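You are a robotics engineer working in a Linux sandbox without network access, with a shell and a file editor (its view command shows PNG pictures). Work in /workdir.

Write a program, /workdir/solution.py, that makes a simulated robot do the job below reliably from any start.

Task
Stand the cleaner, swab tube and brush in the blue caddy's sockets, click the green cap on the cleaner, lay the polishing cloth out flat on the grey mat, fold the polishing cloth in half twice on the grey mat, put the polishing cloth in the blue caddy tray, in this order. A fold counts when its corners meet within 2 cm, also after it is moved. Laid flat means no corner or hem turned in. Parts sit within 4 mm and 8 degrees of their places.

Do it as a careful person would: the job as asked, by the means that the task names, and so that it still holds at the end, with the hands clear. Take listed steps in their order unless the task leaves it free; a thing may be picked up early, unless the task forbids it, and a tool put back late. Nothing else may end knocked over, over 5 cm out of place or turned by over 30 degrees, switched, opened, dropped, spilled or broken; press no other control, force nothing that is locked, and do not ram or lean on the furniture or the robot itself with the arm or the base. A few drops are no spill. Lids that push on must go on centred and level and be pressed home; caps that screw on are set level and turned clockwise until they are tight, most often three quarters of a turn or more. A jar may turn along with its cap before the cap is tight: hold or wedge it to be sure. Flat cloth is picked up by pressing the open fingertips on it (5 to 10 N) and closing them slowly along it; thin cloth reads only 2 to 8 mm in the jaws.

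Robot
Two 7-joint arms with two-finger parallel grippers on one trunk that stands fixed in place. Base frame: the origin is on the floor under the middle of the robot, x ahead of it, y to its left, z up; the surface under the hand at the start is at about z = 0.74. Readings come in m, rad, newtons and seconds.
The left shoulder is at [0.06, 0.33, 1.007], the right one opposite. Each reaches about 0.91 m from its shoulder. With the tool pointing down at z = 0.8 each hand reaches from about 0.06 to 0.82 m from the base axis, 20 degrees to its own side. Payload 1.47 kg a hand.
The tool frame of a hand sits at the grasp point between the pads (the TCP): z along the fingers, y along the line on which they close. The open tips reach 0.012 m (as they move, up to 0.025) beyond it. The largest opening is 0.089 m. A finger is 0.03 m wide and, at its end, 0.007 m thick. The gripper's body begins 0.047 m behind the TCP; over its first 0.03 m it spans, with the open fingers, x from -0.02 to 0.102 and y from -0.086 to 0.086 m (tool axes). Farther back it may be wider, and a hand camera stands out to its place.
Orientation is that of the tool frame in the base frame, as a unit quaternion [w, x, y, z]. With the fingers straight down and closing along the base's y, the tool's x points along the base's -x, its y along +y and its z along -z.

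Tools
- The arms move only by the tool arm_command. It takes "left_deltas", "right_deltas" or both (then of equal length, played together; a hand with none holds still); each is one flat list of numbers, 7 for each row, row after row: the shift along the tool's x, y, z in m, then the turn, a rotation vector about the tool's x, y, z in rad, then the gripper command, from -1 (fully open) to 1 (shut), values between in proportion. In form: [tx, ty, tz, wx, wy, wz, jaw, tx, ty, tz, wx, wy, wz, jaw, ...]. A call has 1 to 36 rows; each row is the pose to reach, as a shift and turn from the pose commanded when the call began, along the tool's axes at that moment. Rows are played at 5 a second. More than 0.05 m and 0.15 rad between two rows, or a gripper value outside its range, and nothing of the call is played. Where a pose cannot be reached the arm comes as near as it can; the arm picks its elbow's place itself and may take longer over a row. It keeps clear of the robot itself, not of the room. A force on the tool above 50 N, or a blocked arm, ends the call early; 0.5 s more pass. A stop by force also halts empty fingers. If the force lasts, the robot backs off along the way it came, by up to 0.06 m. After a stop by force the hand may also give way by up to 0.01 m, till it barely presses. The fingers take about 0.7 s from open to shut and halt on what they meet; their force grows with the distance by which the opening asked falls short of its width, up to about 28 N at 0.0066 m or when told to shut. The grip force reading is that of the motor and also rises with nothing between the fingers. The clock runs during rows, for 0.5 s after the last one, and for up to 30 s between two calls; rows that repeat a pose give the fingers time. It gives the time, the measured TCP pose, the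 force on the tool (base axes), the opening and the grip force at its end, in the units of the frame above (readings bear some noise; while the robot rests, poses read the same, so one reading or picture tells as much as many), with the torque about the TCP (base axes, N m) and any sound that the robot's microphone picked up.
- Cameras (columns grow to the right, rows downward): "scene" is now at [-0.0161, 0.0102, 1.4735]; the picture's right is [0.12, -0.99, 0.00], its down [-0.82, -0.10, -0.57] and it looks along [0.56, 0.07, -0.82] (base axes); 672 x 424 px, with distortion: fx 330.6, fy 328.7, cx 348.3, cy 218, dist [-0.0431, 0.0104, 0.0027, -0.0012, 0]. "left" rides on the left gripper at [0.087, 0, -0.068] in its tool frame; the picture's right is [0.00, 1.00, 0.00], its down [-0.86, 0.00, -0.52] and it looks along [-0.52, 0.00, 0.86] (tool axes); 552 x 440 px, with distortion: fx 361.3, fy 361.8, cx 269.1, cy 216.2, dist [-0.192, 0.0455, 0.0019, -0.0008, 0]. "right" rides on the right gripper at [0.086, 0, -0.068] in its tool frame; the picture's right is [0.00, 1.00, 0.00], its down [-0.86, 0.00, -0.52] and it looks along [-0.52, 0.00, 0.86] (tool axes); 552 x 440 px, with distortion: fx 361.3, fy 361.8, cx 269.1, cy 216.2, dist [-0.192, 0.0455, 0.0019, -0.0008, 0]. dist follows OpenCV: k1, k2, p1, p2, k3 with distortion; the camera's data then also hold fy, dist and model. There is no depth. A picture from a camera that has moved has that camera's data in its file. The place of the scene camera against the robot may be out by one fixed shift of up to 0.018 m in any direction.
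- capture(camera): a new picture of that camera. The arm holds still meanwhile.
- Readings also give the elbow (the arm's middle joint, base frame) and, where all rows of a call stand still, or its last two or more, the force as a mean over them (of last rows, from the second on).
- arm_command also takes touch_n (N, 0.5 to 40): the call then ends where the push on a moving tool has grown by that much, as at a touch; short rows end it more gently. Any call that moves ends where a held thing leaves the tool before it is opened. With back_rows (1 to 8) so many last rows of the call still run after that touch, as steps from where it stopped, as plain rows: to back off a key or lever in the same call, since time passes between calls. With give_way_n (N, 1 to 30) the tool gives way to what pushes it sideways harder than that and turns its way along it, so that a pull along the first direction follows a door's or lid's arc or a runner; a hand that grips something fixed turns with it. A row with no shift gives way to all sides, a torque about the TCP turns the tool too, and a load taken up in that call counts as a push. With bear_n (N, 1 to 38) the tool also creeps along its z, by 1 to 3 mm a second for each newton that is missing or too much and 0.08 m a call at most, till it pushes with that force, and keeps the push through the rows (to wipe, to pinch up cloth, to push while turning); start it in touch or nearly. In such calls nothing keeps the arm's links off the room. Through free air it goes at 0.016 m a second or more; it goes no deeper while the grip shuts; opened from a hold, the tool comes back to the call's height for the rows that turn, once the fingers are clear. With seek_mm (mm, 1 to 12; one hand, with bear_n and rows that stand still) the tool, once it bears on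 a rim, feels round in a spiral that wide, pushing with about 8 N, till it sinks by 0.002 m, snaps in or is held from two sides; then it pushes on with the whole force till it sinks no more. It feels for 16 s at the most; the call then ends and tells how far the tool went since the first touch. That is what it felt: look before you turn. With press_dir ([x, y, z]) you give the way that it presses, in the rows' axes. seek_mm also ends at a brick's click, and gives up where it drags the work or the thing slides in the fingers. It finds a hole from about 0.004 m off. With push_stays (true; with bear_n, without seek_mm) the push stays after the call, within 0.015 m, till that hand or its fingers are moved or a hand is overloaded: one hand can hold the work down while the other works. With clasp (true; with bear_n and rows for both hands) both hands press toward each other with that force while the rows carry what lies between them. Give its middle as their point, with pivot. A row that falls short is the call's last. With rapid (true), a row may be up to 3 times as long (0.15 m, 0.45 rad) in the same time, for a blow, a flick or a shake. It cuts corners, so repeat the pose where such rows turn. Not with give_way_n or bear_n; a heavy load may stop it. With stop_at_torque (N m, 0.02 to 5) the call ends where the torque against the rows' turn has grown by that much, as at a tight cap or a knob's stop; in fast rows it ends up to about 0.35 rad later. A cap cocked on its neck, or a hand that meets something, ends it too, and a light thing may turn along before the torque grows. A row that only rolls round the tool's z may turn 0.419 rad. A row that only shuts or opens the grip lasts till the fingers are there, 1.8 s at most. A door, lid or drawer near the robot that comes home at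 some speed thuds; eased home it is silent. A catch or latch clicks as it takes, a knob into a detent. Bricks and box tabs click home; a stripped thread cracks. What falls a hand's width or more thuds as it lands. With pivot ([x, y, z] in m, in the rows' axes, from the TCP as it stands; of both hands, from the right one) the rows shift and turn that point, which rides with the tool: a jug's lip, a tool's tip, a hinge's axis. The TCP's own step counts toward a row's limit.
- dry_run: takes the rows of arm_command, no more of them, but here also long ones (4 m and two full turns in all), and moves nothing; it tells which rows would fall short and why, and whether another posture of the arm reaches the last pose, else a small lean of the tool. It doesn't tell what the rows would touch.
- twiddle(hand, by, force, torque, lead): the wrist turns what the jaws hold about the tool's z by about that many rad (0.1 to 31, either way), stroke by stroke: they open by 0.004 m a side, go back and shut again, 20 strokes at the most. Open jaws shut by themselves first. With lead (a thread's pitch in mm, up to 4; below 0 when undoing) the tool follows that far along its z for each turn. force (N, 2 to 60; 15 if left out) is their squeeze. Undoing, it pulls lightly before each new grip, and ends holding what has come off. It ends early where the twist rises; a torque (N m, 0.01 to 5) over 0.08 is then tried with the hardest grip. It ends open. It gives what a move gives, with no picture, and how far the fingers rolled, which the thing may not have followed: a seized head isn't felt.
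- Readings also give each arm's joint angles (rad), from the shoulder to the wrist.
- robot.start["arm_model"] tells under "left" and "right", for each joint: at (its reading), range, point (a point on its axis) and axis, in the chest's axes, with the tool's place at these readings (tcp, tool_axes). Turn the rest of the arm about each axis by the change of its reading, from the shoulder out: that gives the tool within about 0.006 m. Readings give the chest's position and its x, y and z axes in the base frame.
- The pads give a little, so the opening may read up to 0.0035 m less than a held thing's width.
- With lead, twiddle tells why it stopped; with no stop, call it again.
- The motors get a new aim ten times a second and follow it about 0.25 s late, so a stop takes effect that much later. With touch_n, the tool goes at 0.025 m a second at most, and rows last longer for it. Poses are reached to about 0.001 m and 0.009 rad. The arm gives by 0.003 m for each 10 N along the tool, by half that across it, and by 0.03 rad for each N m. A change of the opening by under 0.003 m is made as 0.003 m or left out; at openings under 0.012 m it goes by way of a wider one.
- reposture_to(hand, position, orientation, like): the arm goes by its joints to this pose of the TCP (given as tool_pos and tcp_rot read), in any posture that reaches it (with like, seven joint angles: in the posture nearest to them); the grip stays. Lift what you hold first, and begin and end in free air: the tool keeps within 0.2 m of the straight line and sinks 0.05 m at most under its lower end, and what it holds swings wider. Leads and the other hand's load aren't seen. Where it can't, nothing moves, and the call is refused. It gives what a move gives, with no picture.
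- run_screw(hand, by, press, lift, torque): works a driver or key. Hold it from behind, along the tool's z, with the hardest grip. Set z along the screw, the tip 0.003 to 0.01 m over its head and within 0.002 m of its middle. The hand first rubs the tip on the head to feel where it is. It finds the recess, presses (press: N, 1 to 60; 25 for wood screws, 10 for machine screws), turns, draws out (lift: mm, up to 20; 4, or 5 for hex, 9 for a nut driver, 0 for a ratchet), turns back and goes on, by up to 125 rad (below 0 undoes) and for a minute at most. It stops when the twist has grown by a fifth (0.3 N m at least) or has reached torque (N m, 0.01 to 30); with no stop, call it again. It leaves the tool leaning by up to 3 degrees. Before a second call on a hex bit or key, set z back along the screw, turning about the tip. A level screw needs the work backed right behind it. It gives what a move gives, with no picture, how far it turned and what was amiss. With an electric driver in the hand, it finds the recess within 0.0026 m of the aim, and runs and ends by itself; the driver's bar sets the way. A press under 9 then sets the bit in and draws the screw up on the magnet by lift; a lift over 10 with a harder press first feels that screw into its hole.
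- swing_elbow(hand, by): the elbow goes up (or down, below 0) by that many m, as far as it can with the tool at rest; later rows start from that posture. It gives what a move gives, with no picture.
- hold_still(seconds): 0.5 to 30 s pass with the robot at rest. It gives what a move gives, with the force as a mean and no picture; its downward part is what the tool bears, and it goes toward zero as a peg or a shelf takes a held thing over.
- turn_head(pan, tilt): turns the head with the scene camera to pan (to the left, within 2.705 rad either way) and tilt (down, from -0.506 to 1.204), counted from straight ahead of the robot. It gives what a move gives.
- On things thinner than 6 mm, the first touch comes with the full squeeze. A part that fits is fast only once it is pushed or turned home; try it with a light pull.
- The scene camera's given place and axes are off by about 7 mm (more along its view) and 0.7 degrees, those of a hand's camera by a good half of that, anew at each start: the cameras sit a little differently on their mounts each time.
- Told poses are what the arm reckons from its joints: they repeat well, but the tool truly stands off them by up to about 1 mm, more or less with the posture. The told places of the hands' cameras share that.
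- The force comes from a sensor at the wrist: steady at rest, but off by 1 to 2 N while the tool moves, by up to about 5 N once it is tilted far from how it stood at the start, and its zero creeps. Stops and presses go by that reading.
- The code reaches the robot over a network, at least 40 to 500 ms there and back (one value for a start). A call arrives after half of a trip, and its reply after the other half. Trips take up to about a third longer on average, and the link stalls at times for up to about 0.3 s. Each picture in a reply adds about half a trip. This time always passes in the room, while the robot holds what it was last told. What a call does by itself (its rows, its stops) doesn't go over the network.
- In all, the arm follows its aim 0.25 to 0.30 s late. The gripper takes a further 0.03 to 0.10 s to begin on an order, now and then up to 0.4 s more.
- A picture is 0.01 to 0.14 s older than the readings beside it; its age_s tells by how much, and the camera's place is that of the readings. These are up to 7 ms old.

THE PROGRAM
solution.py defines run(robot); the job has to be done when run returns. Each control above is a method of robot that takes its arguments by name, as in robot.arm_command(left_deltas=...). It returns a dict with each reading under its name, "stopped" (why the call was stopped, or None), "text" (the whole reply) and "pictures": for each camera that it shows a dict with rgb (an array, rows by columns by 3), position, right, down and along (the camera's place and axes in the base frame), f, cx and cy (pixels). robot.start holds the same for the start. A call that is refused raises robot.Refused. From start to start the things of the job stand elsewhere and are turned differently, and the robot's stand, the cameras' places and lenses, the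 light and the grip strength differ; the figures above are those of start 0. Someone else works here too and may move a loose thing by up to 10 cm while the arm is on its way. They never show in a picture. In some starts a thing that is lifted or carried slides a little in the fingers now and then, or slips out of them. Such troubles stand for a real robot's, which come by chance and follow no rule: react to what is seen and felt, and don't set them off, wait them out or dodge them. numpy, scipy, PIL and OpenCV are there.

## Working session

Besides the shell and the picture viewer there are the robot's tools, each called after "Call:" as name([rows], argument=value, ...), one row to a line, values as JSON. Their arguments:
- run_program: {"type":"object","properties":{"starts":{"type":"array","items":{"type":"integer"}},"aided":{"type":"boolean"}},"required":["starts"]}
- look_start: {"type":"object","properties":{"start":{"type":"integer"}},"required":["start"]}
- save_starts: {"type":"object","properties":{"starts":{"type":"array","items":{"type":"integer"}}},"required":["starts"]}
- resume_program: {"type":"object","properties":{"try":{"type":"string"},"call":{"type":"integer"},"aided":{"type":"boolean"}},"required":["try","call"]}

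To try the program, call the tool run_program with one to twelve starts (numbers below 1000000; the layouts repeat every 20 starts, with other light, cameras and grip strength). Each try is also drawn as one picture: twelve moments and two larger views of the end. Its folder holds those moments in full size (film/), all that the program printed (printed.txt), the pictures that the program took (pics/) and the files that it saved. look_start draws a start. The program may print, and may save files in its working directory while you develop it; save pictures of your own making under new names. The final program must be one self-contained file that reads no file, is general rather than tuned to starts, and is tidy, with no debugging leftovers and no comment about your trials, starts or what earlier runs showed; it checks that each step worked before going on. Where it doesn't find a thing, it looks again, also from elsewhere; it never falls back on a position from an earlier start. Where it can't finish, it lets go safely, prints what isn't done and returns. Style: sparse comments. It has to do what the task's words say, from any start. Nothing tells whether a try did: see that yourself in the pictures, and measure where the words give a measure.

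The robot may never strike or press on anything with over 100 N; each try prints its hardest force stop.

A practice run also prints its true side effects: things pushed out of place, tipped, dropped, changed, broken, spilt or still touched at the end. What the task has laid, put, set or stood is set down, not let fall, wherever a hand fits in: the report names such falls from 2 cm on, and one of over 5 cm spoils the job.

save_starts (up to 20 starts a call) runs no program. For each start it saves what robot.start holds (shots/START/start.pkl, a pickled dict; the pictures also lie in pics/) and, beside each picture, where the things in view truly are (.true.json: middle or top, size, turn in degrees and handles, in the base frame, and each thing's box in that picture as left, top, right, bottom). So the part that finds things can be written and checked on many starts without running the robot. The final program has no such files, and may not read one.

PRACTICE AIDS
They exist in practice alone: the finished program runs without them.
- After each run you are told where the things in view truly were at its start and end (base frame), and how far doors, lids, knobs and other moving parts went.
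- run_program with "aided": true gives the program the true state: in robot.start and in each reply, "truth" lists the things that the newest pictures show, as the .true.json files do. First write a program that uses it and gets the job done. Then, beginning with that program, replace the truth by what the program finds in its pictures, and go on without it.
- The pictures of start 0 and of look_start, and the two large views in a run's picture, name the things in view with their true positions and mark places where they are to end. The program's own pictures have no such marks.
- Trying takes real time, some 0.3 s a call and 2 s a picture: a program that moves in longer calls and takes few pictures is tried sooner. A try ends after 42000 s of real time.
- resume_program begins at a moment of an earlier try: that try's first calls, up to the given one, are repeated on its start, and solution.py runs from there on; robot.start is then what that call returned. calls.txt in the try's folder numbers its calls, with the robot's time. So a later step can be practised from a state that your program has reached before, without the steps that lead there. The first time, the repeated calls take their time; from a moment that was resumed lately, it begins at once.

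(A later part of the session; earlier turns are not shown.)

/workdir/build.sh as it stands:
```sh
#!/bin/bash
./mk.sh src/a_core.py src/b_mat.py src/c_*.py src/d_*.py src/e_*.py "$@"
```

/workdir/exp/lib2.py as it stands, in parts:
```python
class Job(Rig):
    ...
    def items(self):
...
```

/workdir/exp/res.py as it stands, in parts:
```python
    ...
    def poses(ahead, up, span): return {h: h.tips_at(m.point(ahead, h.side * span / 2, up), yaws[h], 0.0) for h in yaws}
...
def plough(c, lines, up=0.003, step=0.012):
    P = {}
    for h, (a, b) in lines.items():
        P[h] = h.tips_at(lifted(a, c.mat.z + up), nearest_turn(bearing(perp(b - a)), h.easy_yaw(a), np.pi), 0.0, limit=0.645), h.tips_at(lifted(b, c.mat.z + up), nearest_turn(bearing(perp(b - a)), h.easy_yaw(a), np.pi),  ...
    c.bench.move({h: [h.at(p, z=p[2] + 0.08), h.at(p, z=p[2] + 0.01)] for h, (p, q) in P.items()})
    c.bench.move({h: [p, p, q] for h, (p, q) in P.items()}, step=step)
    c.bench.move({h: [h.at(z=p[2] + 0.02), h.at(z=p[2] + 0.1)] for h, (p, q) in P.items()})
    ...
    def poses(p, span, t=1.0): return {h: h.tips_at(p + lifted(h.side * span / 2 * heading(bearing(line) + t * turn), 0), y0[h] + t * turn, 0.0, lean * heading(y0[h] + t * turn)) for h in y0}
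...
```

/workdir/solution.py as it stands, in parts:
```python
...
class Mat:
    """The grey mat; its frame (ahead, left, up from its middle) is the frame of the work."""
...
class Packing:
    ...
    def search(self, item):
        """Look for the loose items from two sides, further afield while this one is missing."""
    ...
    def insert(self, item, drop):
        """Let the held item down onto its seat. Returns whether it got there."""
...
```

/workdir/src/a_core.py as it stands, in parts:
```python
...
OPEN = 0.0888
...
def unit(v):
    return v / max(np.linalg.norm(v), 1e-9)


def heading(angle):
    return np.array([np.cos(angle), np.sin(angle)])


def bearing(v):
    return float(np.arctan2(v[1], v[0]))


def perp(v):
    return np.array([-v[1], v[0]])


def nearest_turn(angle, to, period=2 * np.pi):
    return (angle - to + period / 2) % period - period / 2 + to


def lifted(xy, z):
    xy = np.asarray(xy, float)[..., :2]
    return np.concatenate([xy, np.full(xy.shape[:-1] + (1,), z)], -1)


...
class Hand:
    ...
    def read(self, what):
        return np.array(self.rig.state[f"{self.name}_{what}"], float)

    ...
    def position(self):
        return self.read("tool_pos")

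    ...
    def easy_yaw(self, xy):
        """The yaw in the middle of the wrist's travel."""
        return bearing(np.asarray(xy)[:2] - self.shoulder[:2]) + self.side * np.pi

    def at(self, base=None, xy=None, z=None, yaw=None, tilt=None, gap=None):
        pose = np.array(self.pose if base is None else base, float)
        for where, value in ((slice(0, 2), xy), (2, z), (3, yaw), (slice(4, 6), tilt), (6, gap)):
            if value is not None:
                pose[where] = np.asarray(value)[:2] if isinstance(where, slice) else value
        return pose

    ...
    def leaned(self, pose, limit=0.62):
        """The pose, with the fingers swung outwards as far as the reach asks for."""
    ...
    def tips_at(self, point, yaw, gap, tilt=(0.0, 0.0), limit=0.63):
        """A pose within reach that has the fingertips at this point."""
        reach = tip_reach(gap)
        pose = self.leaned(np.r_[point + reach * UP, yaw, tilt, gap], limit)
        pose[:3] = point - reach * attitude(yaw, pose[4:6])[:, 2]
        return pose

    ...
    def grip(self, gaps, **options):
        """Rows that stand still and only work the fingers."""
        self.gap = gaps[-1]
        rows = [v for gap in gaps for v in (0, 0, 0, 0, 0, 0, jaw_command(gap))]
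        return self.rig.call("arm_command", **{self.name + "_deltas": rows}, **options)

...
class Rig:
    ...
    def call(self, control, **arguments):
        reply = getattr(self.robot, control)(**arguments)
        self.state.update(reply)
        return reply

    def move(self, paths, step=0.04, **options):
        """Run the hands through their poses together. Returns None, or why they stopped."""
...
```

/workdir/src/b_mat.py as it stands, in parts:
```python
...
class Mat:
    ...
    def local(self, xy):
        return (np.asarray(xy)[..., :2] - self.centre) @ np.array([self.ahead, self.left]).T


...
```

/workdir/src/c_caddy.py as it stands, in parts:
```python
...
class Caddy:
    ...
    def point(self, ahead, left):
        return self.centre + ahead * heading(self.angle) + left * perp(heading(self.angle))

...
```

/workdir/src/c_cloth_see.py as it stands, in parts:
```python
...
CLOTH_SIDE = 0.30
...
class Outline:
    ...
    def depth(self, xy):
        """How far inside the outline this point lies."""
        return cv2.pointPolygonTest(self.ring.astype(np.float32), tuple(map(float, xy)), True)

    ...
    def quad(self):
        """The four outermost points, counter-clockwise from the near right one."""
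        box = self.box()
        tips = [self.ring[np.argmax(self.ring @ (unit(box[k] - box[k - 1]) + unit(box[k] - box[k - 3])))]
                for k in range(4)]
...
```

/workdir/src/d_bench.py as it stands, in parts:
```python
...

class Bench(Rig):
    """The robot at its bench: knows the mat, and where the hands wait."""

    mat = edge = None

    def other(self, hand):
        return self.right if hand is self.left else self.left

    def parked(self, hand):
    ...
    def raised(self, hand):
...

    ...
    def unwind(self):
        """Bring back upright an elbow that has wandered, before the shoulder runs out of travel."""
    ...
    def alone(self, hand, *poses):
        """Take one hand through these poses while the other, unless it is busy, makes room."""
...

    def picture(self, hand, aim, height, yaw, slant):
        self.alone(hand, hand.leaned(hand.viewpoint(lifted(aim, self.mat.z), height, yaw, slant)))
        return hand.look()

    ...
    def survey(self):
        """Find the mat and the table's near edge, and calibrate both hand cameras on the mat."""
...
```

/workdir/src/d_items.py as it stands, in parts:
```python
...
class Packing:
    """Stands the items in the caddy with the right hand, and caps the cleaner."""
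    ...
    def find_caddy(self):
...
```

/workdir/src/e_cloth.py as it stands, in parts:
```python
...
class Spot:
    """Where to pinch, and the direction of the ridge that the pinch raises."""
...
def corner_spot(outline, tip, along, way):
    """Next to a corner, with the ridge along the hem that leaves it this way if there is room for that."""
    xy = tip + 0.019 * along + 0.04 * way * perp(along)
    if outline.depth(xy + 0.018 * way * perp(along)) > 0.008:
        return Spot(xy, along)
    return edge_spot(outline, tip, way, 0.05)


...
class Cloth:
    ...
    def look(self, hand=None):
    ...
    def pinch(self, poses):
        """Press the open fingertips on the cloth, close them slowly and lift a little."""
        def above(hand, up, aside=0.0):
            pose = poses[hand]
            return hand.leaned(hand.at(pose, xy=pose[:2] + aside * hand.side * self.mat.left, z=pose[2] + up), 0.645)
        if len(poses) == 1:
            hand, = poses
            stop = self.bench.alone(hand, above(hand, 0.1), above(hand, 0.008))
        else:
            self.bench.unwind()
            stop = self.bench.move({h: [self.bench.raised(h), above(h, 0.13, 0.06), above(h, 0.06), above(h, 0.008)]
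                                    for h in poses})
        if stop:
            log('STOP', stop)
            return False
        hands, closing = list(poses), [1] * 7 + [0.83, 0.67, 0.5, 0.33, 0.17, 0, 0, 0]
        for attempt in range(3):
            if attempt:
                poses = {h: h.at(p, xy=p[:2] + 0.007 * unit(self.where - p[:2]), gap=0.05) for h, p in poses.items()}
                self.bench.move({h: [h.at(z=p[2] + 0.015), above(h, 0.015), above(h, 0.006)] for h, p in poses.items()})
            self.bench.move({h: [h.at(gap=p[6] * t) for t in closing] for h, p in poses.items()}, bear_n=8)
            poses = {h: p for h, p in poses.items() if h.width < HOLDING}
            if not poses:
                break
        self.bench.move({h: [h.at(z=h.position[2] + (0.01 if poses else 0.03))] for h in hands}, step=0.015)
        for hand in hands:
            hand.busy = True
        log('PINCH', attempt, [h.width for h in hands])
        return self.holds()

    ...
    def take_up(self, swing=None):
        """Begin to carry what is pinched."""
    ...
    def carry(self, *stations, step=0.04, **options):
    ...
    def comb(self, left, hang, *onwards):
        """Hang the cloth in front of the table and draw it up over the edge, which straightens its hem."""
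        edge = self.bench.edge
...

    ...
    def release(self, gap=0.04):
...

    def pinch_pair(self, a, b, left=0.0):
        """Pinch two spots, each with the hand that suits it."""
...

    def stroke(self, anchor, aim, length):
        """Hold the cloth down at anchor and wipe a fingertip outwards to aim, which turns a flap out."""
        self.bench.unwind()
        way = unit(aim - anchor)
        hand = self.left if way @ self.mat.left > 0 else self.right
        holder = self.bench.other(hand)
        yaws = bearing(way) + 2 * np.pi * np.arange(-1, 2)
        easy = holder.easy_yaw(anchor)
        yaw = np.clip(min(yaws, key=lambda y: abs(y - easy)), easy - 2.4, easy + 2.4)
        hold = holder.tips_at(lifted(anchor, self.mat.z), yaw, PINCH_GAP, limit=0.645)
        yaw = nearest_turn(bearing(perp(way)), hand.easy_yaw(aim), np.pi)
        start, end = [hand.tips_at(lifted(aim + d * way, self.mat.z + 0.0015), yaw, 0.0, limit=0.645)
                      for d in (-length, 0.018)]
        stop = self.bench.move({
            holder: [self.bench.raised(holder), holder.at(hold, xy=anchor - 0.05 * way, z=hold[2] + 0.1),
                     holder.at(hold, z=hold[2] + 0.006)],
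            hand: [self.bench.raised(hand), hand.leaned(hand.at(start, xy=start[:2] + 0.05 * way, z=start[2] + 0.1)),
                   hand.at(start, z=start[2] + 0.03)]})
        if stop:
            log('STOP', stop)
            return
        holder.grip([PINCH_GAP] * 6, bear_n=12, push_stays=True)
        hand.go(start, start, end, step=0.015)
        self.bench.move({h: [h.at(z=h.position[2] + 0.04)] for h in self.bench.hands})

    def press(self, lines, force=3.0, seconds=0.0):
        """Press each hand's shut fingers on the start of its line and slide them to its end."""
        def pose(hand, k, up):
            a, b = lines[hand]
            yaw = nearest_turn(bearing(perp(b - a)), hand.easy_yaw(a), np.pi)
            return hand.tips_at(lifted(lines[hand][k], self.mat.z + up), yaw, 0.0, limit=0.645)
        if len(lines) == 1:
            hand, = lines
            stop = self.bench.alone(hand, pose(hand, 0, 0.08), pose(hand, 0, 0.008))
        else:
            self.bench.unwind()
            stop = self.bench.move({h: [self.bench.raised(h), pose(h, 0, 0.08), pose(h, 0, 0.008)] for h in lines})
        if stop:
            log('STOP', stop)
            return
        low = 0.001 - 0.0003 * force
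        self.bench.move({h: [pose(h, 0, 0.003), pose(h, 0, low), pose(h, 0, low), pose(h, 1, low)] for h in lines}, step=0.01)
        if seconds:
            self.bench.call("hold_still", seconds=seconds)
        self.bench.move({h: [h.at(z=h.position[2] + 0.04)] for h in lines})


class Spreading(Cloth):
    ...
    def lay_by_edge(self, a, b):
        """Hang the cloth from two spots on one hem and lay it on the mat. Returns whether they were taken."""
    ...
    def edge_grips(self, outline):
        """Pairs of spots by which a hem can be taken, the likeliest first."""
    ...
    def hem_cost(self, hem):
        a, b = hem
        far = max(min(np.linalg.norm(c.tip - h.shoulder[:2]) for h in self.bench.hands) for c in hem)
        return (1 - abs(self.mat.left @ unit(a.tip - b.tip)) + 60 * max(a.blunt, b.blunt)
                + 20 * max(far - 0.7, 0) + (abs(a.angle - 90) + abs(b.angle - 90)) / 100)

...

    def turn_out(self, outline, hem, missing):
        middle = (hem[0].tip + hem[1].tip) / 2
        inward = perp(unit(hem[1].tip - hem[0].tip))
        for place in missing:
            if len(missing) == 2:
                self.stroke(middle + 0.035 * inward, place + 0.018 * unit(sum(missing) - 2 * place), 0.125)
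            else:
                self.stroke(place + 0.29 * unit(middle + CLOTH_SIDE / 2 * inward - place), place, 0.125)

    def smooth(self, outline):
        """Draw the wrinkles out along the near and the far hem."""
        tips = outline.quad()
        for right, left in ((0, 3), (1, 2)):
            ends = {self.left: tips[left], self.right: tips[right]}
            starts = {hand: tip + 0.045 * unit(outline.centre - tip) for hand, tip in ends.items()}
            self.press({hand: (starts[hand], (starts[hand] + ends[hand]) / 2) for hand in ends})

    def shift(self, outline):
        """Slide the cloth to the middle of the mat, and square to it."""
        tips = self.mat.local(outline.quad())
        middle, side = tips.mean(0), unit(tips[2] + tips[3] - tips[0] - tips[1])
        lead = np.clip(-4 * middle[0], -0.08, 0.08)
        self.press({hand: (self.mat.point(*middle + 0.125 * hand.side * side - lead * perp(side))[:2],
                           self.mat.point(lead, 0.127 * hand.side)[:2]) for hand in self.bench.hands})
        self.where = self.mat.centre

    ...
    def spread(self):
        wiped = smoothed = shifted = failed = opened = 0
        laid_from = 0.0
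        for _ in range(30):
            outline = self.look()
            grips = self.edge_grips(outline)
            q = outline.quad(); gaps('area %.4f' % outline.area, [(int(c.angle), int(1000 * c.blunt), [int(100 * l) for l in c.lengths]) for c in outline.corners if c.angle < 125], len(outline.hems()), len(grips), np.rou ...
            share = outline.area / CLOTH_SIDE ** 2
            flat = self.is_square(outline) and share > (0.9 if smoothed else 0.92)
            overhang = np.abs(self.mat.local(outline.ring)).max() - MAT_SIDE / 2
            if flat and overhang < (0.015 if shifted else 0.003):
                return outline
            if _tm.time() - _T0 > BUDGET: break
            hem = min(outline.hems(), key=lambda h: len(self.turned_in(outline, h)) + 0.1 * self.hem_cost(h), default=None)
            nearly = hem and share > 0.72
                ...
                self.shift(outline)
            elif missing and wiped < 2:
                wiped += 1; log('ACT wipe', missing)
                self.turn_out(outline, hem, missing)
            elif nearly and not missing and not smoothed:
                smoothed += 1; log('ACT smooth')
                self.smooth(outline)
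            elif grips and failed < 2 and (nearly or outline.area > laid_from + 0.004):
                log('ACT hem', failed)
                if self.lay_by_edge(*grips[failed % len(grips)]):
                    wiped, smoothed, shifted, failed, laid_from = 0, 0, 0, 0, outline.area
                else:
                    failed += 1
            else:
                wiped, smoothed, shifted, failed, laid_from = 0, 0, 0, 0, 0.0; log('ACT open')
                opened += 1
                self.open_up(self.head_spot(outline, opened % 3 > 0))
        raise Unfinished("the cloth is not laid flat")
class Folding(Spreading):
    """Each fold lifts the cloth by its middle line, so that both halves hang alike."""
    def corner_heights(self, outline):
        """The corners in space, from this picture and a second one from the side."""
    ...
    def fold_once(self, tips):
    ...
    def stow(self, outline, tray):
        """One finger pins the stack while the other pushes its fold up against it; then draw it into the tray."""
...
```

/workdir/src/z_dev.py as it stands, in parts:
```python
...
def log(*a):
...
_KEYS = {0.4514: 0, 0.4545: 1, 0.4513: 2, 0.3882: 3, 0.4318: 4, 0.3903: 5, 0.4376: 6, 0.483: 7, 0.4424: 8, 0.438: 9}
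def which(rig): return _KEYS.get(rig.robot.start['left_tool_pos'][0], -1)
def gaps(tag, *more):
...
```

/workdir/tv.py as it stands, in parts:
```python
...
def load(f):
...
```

View /workdir/tmp/m.png

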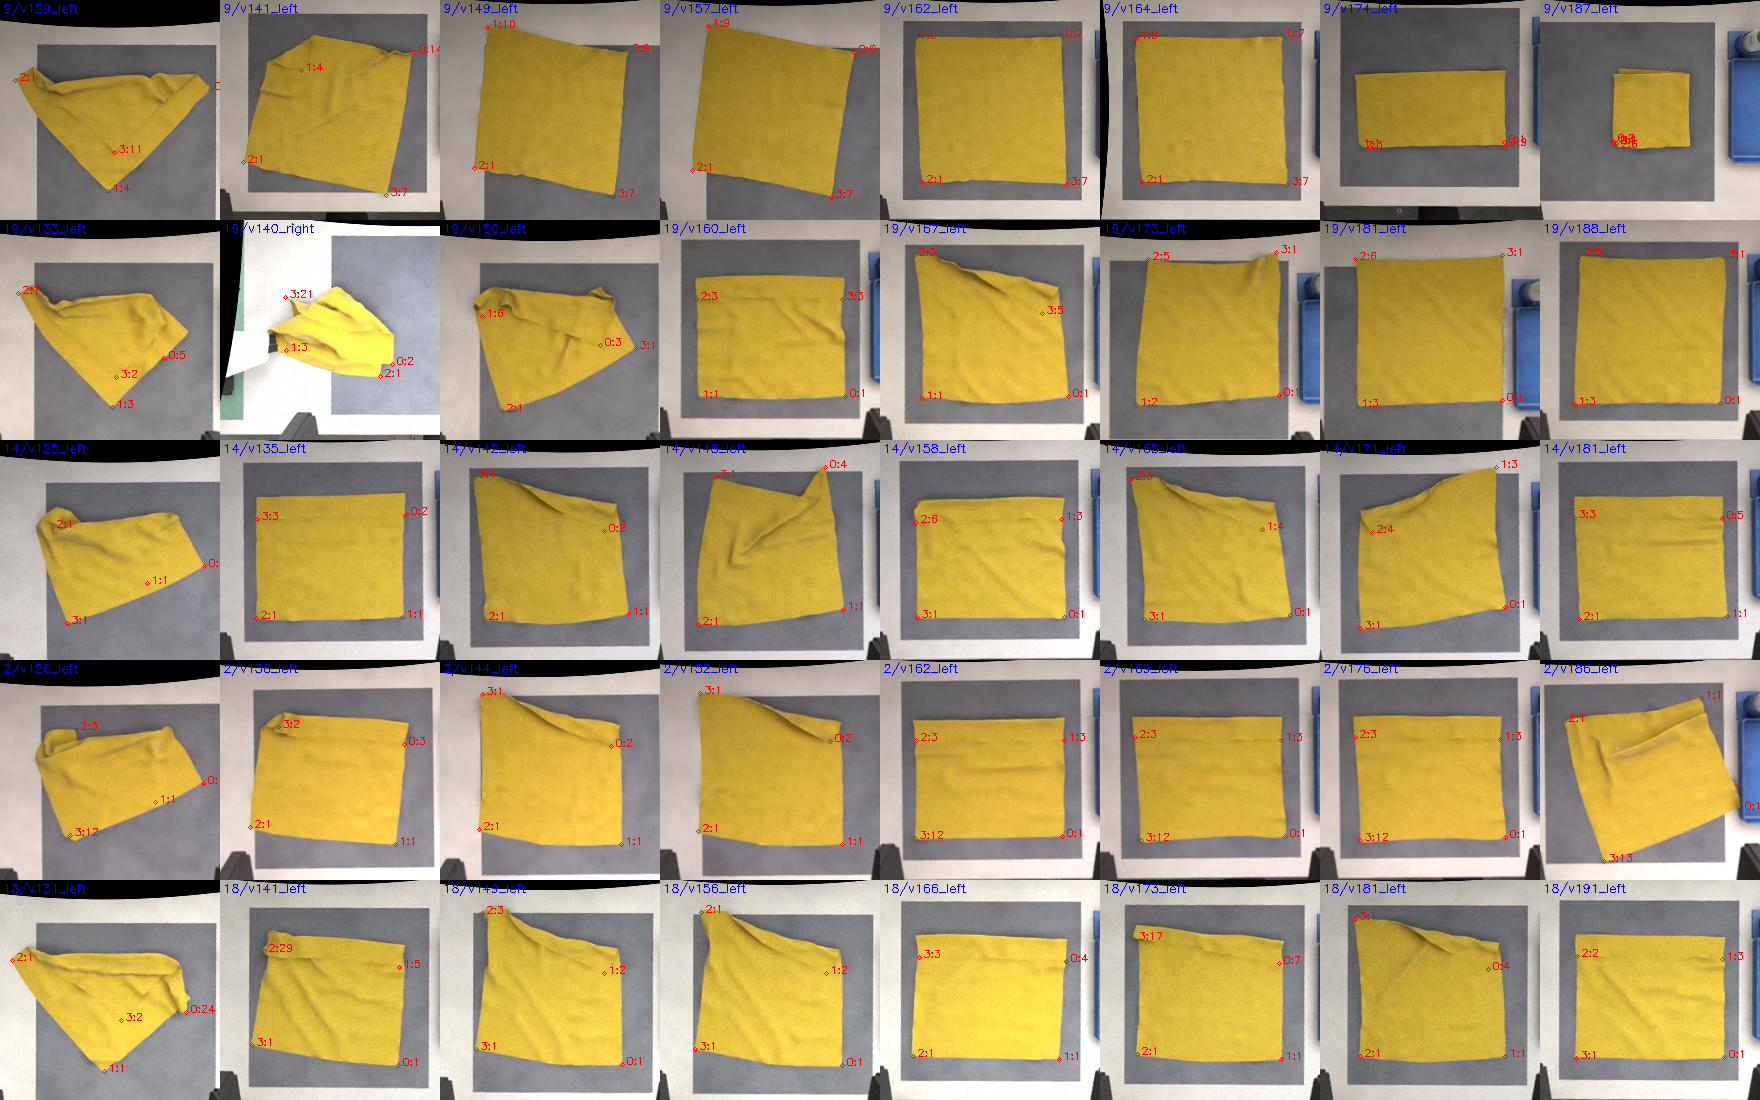

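```bash
cd /workdir && R=runs/021_start; python tv.py 8 0.22 0.002 ${R}12/v{167,177,185,195}_left.pkl ${R}1/v156_left.pkl ${R}1/v163_right.pkl ${R}1/v{175,181}_left.pkl ${R}1/v{186,198,209}_left.pkl ${R}1/v217*.pkl ${R}14/v{230,242,253}_left.pkl ${R}14/v265*.pkl; sed -n '/^\[185\] SEE/,/^\[194\]/p' ${R}12/log.txt | cut -c1-170
```

```text
[185] SEE area 0.0720 0.83 [291. 197. 289. 206.] [363. 343.] z [1. 4. 7. 1.] [(90, 1, [24, 28]), (87, 1, [29, 24]), (90, 1, [23, 29]), (79, 3, [28, 23])] 2 10 [288. 246. 
[185] ACT hem 0
[186]   . l t509 r4206 [ 0.637  0.072  0.772  4.734 -0.001  0.001  0.036] w 0.0363 F [-0.3  0.2  0.1]   |stops so far: 2, the hardest at 69 N
[186]   . r t509 r4206 [ 0.641 -0.188  0.772 -4.695 -0.006 -0.     0.036] w 0.0363 F [0. 0. 0.]   |stops so far: 2, the hardest at 69 N
[187]   . l t518 r4278 [ 0.638  0.07   0.767  4.732  0.013 -0.004  0.   ] w 0.0016 F [-0.2 -1.6  8.3] {'bear_n': 8}  |stops so far: 2, the hardest at 69 N
[187]   . r t518 r4278 [ 0.643 -0.186  0.769 -4.698  0.01  -0.001  0.   ] w 0.006 F [-0.9  1.1  8.4] {'bear_n': 8}  |stops so far: 2, the hardest at 69 N
[188]   . l t519 r4288 [ 0.636  0.072  0.79   4.735  0.003 -0.003  0.   ] w 0.0016 F [-0.4 -1.  -0.2]   |stops so far: 2, the hardest at 69 N
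[188]   . r t519 r4288 [ 0.641 -0.187  0.793 -4.697 -0.003 -0.     0.   ] w 0.0021 F [-0.1  1.1 -0.1]   |stops so far: 2, the hardest at 69 N
[188] PINCH 0 [0.0016, 0.0021]
[189]   . l t522 r4311 [ 0.471  0.064  1.076  4.71  -0.006  0.006  0.   ] w 0.0016 F [-0.1 -0.2  0.3]   |stops so far: 2, the hardest at 69 N
[189]   . r t522 r4311 [ 0.469 -0.182  1.074 -4.715  0.003 -0.     0.   ] w 0.0021 F [0.  0.5 0. ]   |stops so far: 2, the hardest at 69 N
[190]   . l t524 r4324 [ 0.471  0.077  1.075  4.711 -0.006  0.003  0.   ] w 0.0016 F [-0.6 -1.5 -0.2] {'touch_n': 2.2} stopped in row 3 (left hand): the force on the tool
[190]   . r t524 r4324 [ 0.468 -0.195  1.075 -4.715  0.004  0.001  0.   ] w 0.0021 F [ 0.   1.9 -0.1] {'touch_n': 2.2} stopped in row 3 (left hand): the force on the tool
[190] SPAN 0.26504712881077924 0.0016 0.0021
[191]   . l t527 r4344 [0.31  0.076 0.912 4.71  0.001 0.001 0.   ] w 0.0016 F [-0.4  0.4 -0.2]   |stops so far: 2, the hardest at 69 N
[191]   . r t527 r4344 [ 0.308 -0.191  0.913 -4.718 -0.003 -0.006  0.   ] w 0.0021 F [-0.3  0.7 -0.4]   |stops so far: 2, the hardest at 69 N
[192]   . l t531 r4386 [ 0.672  0.074  0.772  4.719  0.004 -0.007  0.   ] w 0.0016 F [-1.  -0.1  4.4]   |stops so far: 2, the hardest at 69 N
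[192]   . r t531 r4386 [ 0.67  -0.191  0.772 -4.724  0.004  0.001  0.   ] w 0.0021 F [-1.8  1.   7.9]   |stops so far: 2, the hardest at 69 N
[193]   . l t535 r4410 [ 0.671  0.074  0.789  4.719  0.001 -0.007  0.04 ] w 0.0396 F [-0.2  0.2  0.4]   |stops so far: 2, the hardest at 69 N
[193]   . r t535 r4410 [ 0.669 -0.192  0.788 -4.724  0.001  0.001  0.04 ] w 0.0396 F [ 0.   0.5 -0.2]   |stops so far: 2, the hardest at 69 N
[194]   . l t542 r4426 [ 0.562 -0.06   1.108  3.133  0.313  0.005  0.089] w 0.0888 F [-0.2 -0.2 -0.7]   |stops so far: 2, the hardest at 69 N
```

View /workdir/tmp/m.png

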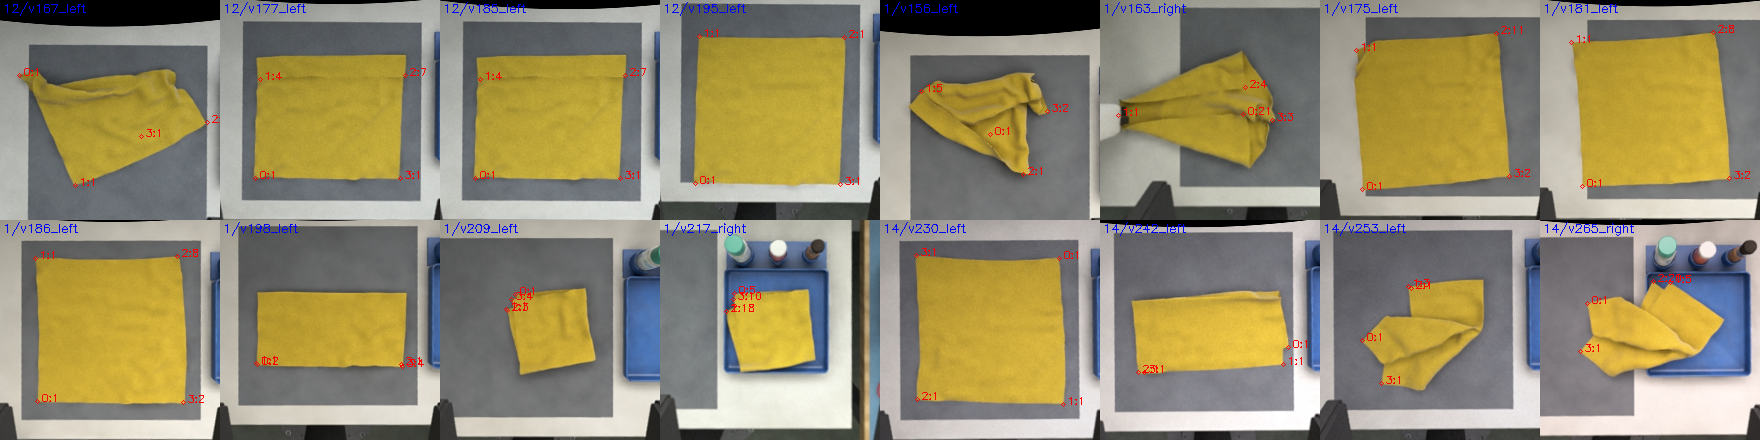

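```bash
cd /workdir
for k in 1 9 14 19; do grep -B3 "PINCH" runs/021_start$k/log.txt | grep -E "bear_n|PINCH" | tail -4 | sed -E 's/.* w ([-0-9.e]+) F.*/w\1/' | tr '\n' ' '; echo; done
python - <<'E'
import pickle,re
keys={round(pickle.load(open(f'/workdir/shots/{k}/start.pkl','rb'))['left_tool_pos'][0],4):k for k in range(20)}
p='/workdir/src/z_dev.py'; s=open(p).read(); s=re.sub(r'_KEYS = .*','_KEYS = '+repr({float(a):b for a,b in keys.items()}),s); open(p,'w').write(s); print(len(keys))
p='/workdir/src/d_bench.py'; s=open(p).read()
s=s.replace('''    def picture(self''','''    def approach(self, poses, up):
        """Bring the hands to this height above their poses. Two hands turn while they are well apart."""
        def above(hand, height, aside=0.0):
            pose = poses[hand]
            return hand.leaned(hand.at(pose, xy=pose[:2] + aside * hand.side * self.mat.left, z=pose[2] + height), 0.645)
        if len(poses) == 1:
            hand, = poses
            return self.alone(hand, above(hand, 0.1), above(hand, up))
        if hands_gap(*poses.values()) < 0.14:
            return "too close"
        if hands_gap(self.left.pose, self.right.pose, 0) < 0.32:
            self.move({h: [self.raised(h), h.leaned(h.at(self.raised(h), xy=h.position[:2] + 0.08 * h.side * self.mat.left))]
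                       for h in poses})
        self.unwind()
        return self.move({h: [self.raised(h), above(h, 0.13, 0.09), above(h, 0.06), above(h, up)] for h in poses})

    def picture(self''')
s=s.replace('''class Bench(Rig)''','''def hands_gap(a, b, camera=0.075):
    """Level distance between the middle lines of two hands, each from its fingers to its camera."""
    lines = [pose[:2] - np.linspace(0, camera, 5)[:, None] * heading(pose[3]) for pose in (a, b)]
    return np.linalg.norm(lines[0][:, None] - lines[1], axis=-1).min()


class Bench(Rig)''')
open(p,'w').write(s)

p='/workdir/src/e_cloth.py'; s=open(p).read()
def sub(a,b,new):
    global s
    i=s.index(a); j=s.index(b,i); s=s[:i]+new+s[j:]
sub('        def above(hand, up, aside=0.0):','        if stop:\n','        stop = self.bench.approach(poses, 0.008)\n')
s=s.replace("[h.at(z=p[2] + 0.015), above(h, 0.015), above(h, 0.006)] for h, p in poses.items()})","[h.at(z=p[2] + 0.015), h.at(p, z=p[2] + 0.015), h.at(p, z=p[2] + 0.006)]\n                                 for h, p in poses.items()})")
sub('    def stroke','    def press','''    def plough(self, strokes):
        """Turn flaps out: one finger pins the cloth behind the flap while the other opens against it.

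        A stroke is the flap's edge, the direction and the flap's length.
        """
        def pose(hand, gap, up, glide=0.0):
            edge, way, _ = strokes[hand]
            yaws = bearing(perp(way)) + np.pi * np.arange(-2, 3)
            yaw = min(yaws, key=lambda y: abs(y - hand.easy_yaw(edge)) + hand.side * heading(y) @ self.mat.left)
            middle = lifted(edge + (gap / 2 - 0.026 + glide) * way, self.mat.z + up + 0.015 * gap)
            return hand.tips_at(middle, yaw, gap, 0.03 * way, 0.645)
        stop = self.bench.approach({h: pose(h, 0.012, 0) for h in strokes}, 0.006)
        if stop:
            log('STOP', stop)
            return
        self.bench.move({h: [h.pose] * 8 for h in strokes}, bear_n=4)
        low = {h: h.position[2] - pose(h, 0.012, 0)[2] - 0.0012 for h in strokes}; log('LOW', low.values())
        self.bench.move({h: [pose(h, gap, low[h]) for gap in np.r_[0.012, np.linspace(0.012, OPEN, 22), OPEN]] for h in strokes})
        self.bench.move({h: [pose(h, OPEN, low[h] + 0.003), *[pose(h, OPEN, low[h] + up, max(0.025, 2 * length - 0.06))
                                                              for up in (0.003, 0.03)]]
                         for h, (_, _, length) in strokes.items()}, step=0.012)

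''')
sub('        if len(lines) == 1:','        if stop:\n','        stop = self.bench.approach({h: pose(h, 0, 0) for h in lines}, 0.008)\n')
s=s.replace('''    xy = tip + 0.019 * along + 0.04 * way * perp(along)
''','''    xy = tip + 0.019 * along + 0.04 * way * perp(along)
    if EXP['edge'] and outline.depth(xy) > 0.012: return Spot(xy - 0.034 * way * perp(along), along)
''')
s=s.replace('''+ 20 * max(far - 0.7, 0)''','''+ (perp(b.tip - a.tip) @ self.mat.ahead < -0.2) + 20 * max(far - 0.7, 0)''')
sub('    def turn_out','    def smooth','''    def turn_out(self, outline, hem, missing):
        a, b = sorted((hem[0].tip, hem[1].tip), key=lambda tip: -tip @ self.mat.left)
        inward = perp(unit(hem[1].tip - hem[0].tip))

        def stroke(place, way):
            length = 0.001 * next((k for k in range(90) if outline.depth(place - 0.001 * k * way) > 0), 90)
            return place - 2 * length * way, way, length
        if len(missing) == 1:
            place, = missing
            hand = self.left if self.mat.local(place)[1] > 0 else self.right
            self.plough({hand: stroke(place, unit(place - (a + b) / 2 - CLOTH_SIDE / 2 * inward))})
            return
        inset = 0.02 if EXP['lip'] == 'C' else 0.035
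        strokes = {hand: stroke(tip + inset * hand.side * unit(b - a) + 0.293 * inward, inward)
                   for hand, tip in zip(self.bench.hands, (a, b))}
        log('LIP', EXP['lip'], strokes.values())
        if EXP['lip'] != 'C':
            return self.plough(strokes)
        if self.pinch_pair(*[Spot(edge + 0.005 * way, perp(way)) for edge, way, _ in strokes.values()]):
            here, lip = self.take_up(), max(s[2] for s in strokes.values())
            way = self.mat.local(self.mat.centre + inward)
            self.carry(*[(*here + d * way, up, self.swing) for d, up in ((lip, 0.04), (2 * lip, 0.015), (2 * lip + 0.01, 0.006))], step=0.015)
        self.release()

''')
s=s.replace('''            grips = self.edge_grips(outline)
''','''            EXP['edge'] = EXP['lip'] == 'F' and not failed and not wiped
            grips = self.edge_grips(outline); EXP['edge'] = False
''')
s=s.replace("log('ACT hem', failed)","log('ACT hem' + EXP['lip'], failed)").replace("grips[failed % len(grips)]","grips[0 if EXP['lip'] == 'F' else failed % len(grips)]")
open(p,'w').write(s)
E
cat > exp/e20.py <<'E'
BUDGET = 4200; INSET = 0.02; EXP = {'edge': False, 'lip': 'E'}
ORDER = [1, 2, 3, 5, 9, 12, 13, 14, 16, 18, 19, 0]
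def fold2(c, o, gap, lays):
    tips = o.quad()
    spot = Spot(tips.mean(0), perp(tips[2] + tips[3] - tips[0] - tips[1]))
    yaw = nearest_turn(bearing(spot.ridge), np.pi, np.pi)
    if c.pinch({c.left: c.left.tips_at(lifted(spot.xy, c.mat.z), yaw, gap)}):
        c.take_up(yaw - c.mat.angle - np.pi - np.pi / 2); q = -np.pi / 2
        for lay in lays:
            c.carry((*c.mat.local(c.left.tips), 0.16, q), step=0.025)
            if lay == 'A':
                arc = [(-0.13 + 0.135 * np.sin(t), 0.03 + 0.14 * np.cos(t), 0.06 - 0.012 * t, -t) for t in np.linspace(0, np.pi / 2, 7)]
                c.comb(0.17, 0.15, *arc, (0.005, -0.08, 0.015, q), (0.005, -0.11, 0.008, q))
            else:
                c.carry((0, 0.22, 0.155, q), (0, 0.22, 0.155, q), (0, 0.22, 0.145, q), (0, 0.12, 0.11, q), (0, -0.05, 0.018, q), (0, -0.1, 0.008, q), step=0.025)
            c.bench.call('capture', camera='scene'); gaps('chk' + lay, gap, c.left.width)
        c.where = c.mat.point(0, -0.05)[:2]
    c.release(0.03)
def cloth_part(j, c, pk):
    n = ORDER.index(which(j)); EXP['lip'] = 'FEC'[n % 3]
    o = c.spread()
    if _tm.time() - _T0 < 3000:
        EXP['lip'] = 'FEC'[(n + 1) % 3]; EXP['edge'] = EXP['lip'] == 'F'; g = c.edge_grips(o)[0]; EXP['edge'] = False
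        log('ACT again' + EXP['lip']); c.lay_by_edge(*g); o = c.spread()
    P = c.corner_heights(o); gaps('stereo', np.round(P * 1000))
    c.fold_once(P[:, :2]); o = c.look(); q = o.quad(); gaps('fold1 %.4f' % o.area, np.round(1000 * np.linalg.norm(q - np.roll(q, 1, 0), axis=1)))
    fold2(c, o, (0.04, 0.06)[n // 2 % 2], ('SA', 'AS')[n % 2]); tray = pk.find_caddy().tray; o = c.look(); q = o.quad(); gaps('fold2 %.4f' % o.area, np.round(1000 * np.linalg.norm(q - np.roll(q, 1, 0), axis=1)))
    c.stow(o, tray); o = c.look(); gaps('tray')
def run(robot):
    j = Bench(robot)
    try:
        j.survey(); pk = Packing(j); pk.find_caddy()
        try:
            for item in pk.ORDER: pk.place(item)
        except Exception:
            import traceback; log(traceback.format_exc()); j.right.grip([OPEN] * 4)
        cloth_part(j, Folding(j), pk)
    except Exception:
        import traceback; log(traceback.format_exc())
E
./build.sh src/z_dev.py exp/e20.py; grep -h UNWIND runs/021_start{1,9}/log.txt | head -4; cat mk.sh
```

```text
w0.0031 [201] PINCH 0 [0.0031] w0.0365 [213] PINCH 0.0048 
w0.0061 [179] PINCH 0 [0.0044] w0.0363 [191] PINCH 0.0032 
w0.0032 [245] PINCH 0 [0.0024] w0.0365 [259] PINCH 0.0008 
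w0.0033 [203] PINCH 0 [0.0033] w0.0359 [215] PINCH 0.0033 
19
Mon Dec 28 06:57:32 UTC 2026
[29] UNWIND right [ 0.894 -0.829 -0.784  2.339 -0.55   1.473 -0.089] [-0.1878 -0.3     0.      2.      0.      1.2    -0.6294] [ 0.047 -0.534 -0.188  2.374 -0.099  1.295 -0.534]
[127] UNWIND right [-1.187 -0.777  0.735  2.347  0.494  1.443 -1.121] [-0.1878 -0.3     0.      2.      0.      1.2    -0.6294] [ 0.042 -0.534 -0.187  2.375 -0.098  1.293 -0.531]
[173] UNWIND right [-0.897 -0.627  0.557  2.347  0.318  1.36  -0.946] [-0.1878 -0.3     0.      2.      0.      1.2    -0.6294] [ 0.045 -0.531 -0.19   2.372 -0.098  1.295 -0.532]
[2] UNWIND right [ 0.672 -0.674 -0.59   2.368 -0.36   1.375 -0.173] [-0.0935 -0.3     0.      2.      0.      1.2    -0.5351] [ 0.058 -0.546 -0.124  2.388 -0.065  1.295 -0.469]
#!/bin/bash
cd /workdir; cat "$@" > solution.py; python3 -m py_compile solution.py && date
```

```bash
cd /workdir && sed -i "s/n = ORDER.index(which(j));/n = ORDER.index(which(j)) if which(j) in ORDER else 1;/" exp/e20.py && ./build.sh src/z_dev.py exp/e20.py && cat > tmp/mock.py <<'E'
import sys,glob,re,os,pickle; sys.path.insert(0,'/workdir'); os.chdir('/workdir/tmp')
import solution as S, numpy as np
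from scipy.spatial.transform import Rotation as R
from tv import load
class Robot:
    class Refused(Exception): pass
    def __init__(s,f):
        s.d=load(f); s.start=dict(s.d['state']); s.start['pictures']={}; s.st=dict(s.start); s.mingap=9; s.held=0.0024; s.rows=0
    def reply(s,stop=None): return dict(s.st,stopped=stop,text='head',time=s.rows/5)
    def arm_command(s,**a):
        tracks={}
        for h in ('left','right'):
            p=np.array(s.st[h+'_tool_pos']); r=R.from_quat(np.roll(s.st[h+'_tcp_rot'],-1))
            if h+'_deltas' not in a: tracks[h]=[(p,r)]*36; continue
            D=np.array(a[h+'_deltas']).reshape(-1,7); assert 1<=len(D)<=36 and np.abs(D[:,6]).max()<=1 and np.isfinite(D).all()
            T=[(p,r)]+[(p+r.apply(d[:3]),r*R.from_rotvec(d[3:6])) for d in D]
            for x,y in zip(T,T[1:]): assert np.linalg.norm(x[0]-y[0])<0.05 and (x[1].inv()*y[1]).magnitude()<0.15
            if 'touch_n' in a: T=T[:3]
            tracks[h]=T[1:]+[T[-1]]*36; p2,r2=T[-1]; n=len(D)
            b=lambda r: np.arctan2(*(-r.as_matrix()[1::-1,0])); j=list(s.st[h+'_joint angles']); sd=1 if h=='left' else -1
            az=lambda p: np.arctan2(p[1]-.33*sd,p[0]-.06)
            j[6]+=sd*(np.unwrap([b(t[1]) for t in T])[-1]-b(r)-az(p2)+az(p)); j[2]=0
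            if abs(j[6])>3.05: print('WRIST',h,j[6])
            s.st[h+'_joint angles']=j; s.st[h+'_tool_pos']=p2.tolist(); s.st[h+'_tcp_rot']=np.roll(r2.as_quat(),1).tolist(); s.st[h+'_grip_width']=max((1-D[-1,6])/2*S.OPEN,s.held)
        s.rows+=n
        for l,r in zip(*tracks.values()):
            L=[np.array([q[0]+q[1].apply([x,0,-0.08]) for x in np.linspace(0,0.075,4)]) for q in (l,r)]
            s.mingap=min(s.mingap,np.linalg.norm(L[0][:,None]-L[1],axis=-1).min())
        return s.reply('touch' if 'touch_n' in a else None)
    def capture(s,camera): return dict(s.reply(),pictures={camera:s.d['pic']})
    def hold_still(s,seconds): return s.reply()
    def reposture_to(s,hand,**a): return s.reply()
def setup(f):
    rb=Robot(f); b=S.Bench(rb); L=open(os.path.dirname(f)+'/log.txt').read(); m=re.search(r'MAT \[([-\d. ]+)\] ([\d.]+) ([-\d.e]+)',L)
    b.mat=S.Mat(*map(float,m.group(1).split()),0.74,float(m.group(3))); b.edge=-0.218; b.left.mount=b.right.mount=rb.d['mount']
    c=S.Folding(b); c.where=b.mat.centre; return rb,b,c
E
cat > tmp/m1.py <<'E'
from mock import *
for f,lip in (('12/v177','E'),('12/v177','C'),('18/v141','E'),('9/v141','E'),('18/v131','F'),('2/v126','E'),('9/v157','E'),('1/v156','E')):
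    rb,b,c=setup('/workdir/runs/021_start%s_left.pkl'%f); S.EXP['lip']=lip
    n=[0]; look=c.look
    def lk(*a):
        n[0]+=1
        if n[0]>2: raise StopIteration
        return look(*a)
    c.look=lk
    try: c.spread()
    except StopIteration: pass
    print(f,lip,'gap %.3f rows %d'%(rb.mingap,rb.rows))
rb,b,c=setup('/workdir/runs/021_start9/v174_left.pkl'); o=c.look(); S.fold2(c,o,0.06,'SA'); c.stow(o,b.mat.point(0,-.3)[:2]); print(rb.mingap)
E
cd tmp && python m1.py && grep -E "ACT|LIP|STOP|LOW" log.txt | cut -c1-250
```

```text
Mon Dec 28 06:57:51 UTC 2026
12/v177 E gap 0.216 rows 161
12/v177 C gap 0.247 rows 147
18/v141 E gap 0.225 rows 167
9/v141 E gap 0.358 rows 125
18/v131 F gap 0.130 rows 290
2/v126 E gap 0.216 rows 291
9/v157 E gap 0.200 rows 82
1/v156 E gap 0.237 rows 385
0.2755048213460484
[2] ACT wipe [array([0.7332, 0.089 ]), array([ 0.7309, -0.2039])]
[2] LIP E dict_values([(array([0.6271, 0.0599]), array([ 1.    , -0.0073]), 0.052000000000000005), (array([ 0.6355, -0.157 ]), array([ 1.    , -0.0073]), 0.047)])
[4] LOW dict_values([np.float64(0.004799999999999784), np.float64(0.004800000000000006)])
[8] ACT wipe [array([0.7333, 0.0885]), array([ 0.7306, -0.2048])]
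[8] LIP E dict_values([(array([0.6271, 0.0597]), array([ 1.    , -0.0087]), 0.052000000000000005), (array([ 0.6352, -0.1567]), array([ 1.    , -0.0087]), 0.047)])
[10] LOW dict_values([np.float64(0.004799999999999784), np.float64(0.004800000000000006)])
[14] ACT wipe [array([0.7332, 0.089 ]), array([ 0.7309, -0.2039])]
[14] LIP C dict_values([(array([0.6252, 0.0749]), array([ 1.    , -0.0073]), 0.053), (array([ 0.6354, -0.172 ]), array([ 1.    , -0.0073]), 0.047)])
[21] ACT wipe [array([0.7333, 0.0885]), array([ 0.7306, -0.2048])]
[21] LIP C dict_values([(array([0.6253, 0.0747]), array([ 1.    , -0.0087]), 0.053), (array([ 0.6371, -0.1717]), array([ 1.    , -0.0087]), 0.046)])
[28] ACT wipe [array([0.818 , 0.2138]), array([ 0.7819, -0.0399])]
[28] LIP E dict_values([(array([0.6864, 0.2092]), array([ 0.9905, -0.1375]), 0.064), (array([ 0.6734, -0.0155]), array([ 0.9905, -0.1375]), 0.055)])
[30] LOW dict_values([np.float64(0.004800000000000006), np.float64(0.004799999999999895)])
[34] ACT wipe [array([0.8186, 0.2137]), array([ 0.7816, -0.0408])]
[34] LIP E dict_values([(array([0.6849, 0.2092]), array([ 0.9901, -0.1407]), 0.065), (array([ 0.6751, -0.016 ]), array([ 0.9901, -0.1407]), 0.054)])
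[36] LOW dict_values([np.float64(0.004800000000000006), np.float64(0.004800000000000006)])
[40] ACT wipe [array([0.6919, 0.1543])]
[42] LOW dict_values([np.float64(0.004799999999999895)])
[46] ACT wipe [array([0.692, 0.153])]
[48] LOW dict_values([np.float64(0.004799999999999895)])
[52] ACT hemF 0
[62] ACT open
[79] ACT hemE 0
[89] ACT open
[106] ACT shift
[111] ACT shift
[116] ACT open
[133] ACT open
```

```bash
cd /workdir && python - <<'E'
p='/workdir/src/e_cloth.py'; s=open(p).read()
s=s.replace('''            return place - 2 * length * way, way, length
''','''            flap = min(length, 0.046) if len(missing) == 2 else length
            return place - (length + flap) * way, way, flap
''')
open(p,'w').write(s)
E
./build.sh src/z_dev.py exp/e20.py && cd tmp && python m1.py | tail -3
```

```text
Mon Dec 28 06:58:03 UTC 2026
9/v157 E gap 0.200 rows 82
1/v156 E gap 0.237 rows 385
0.2755048213460484
```

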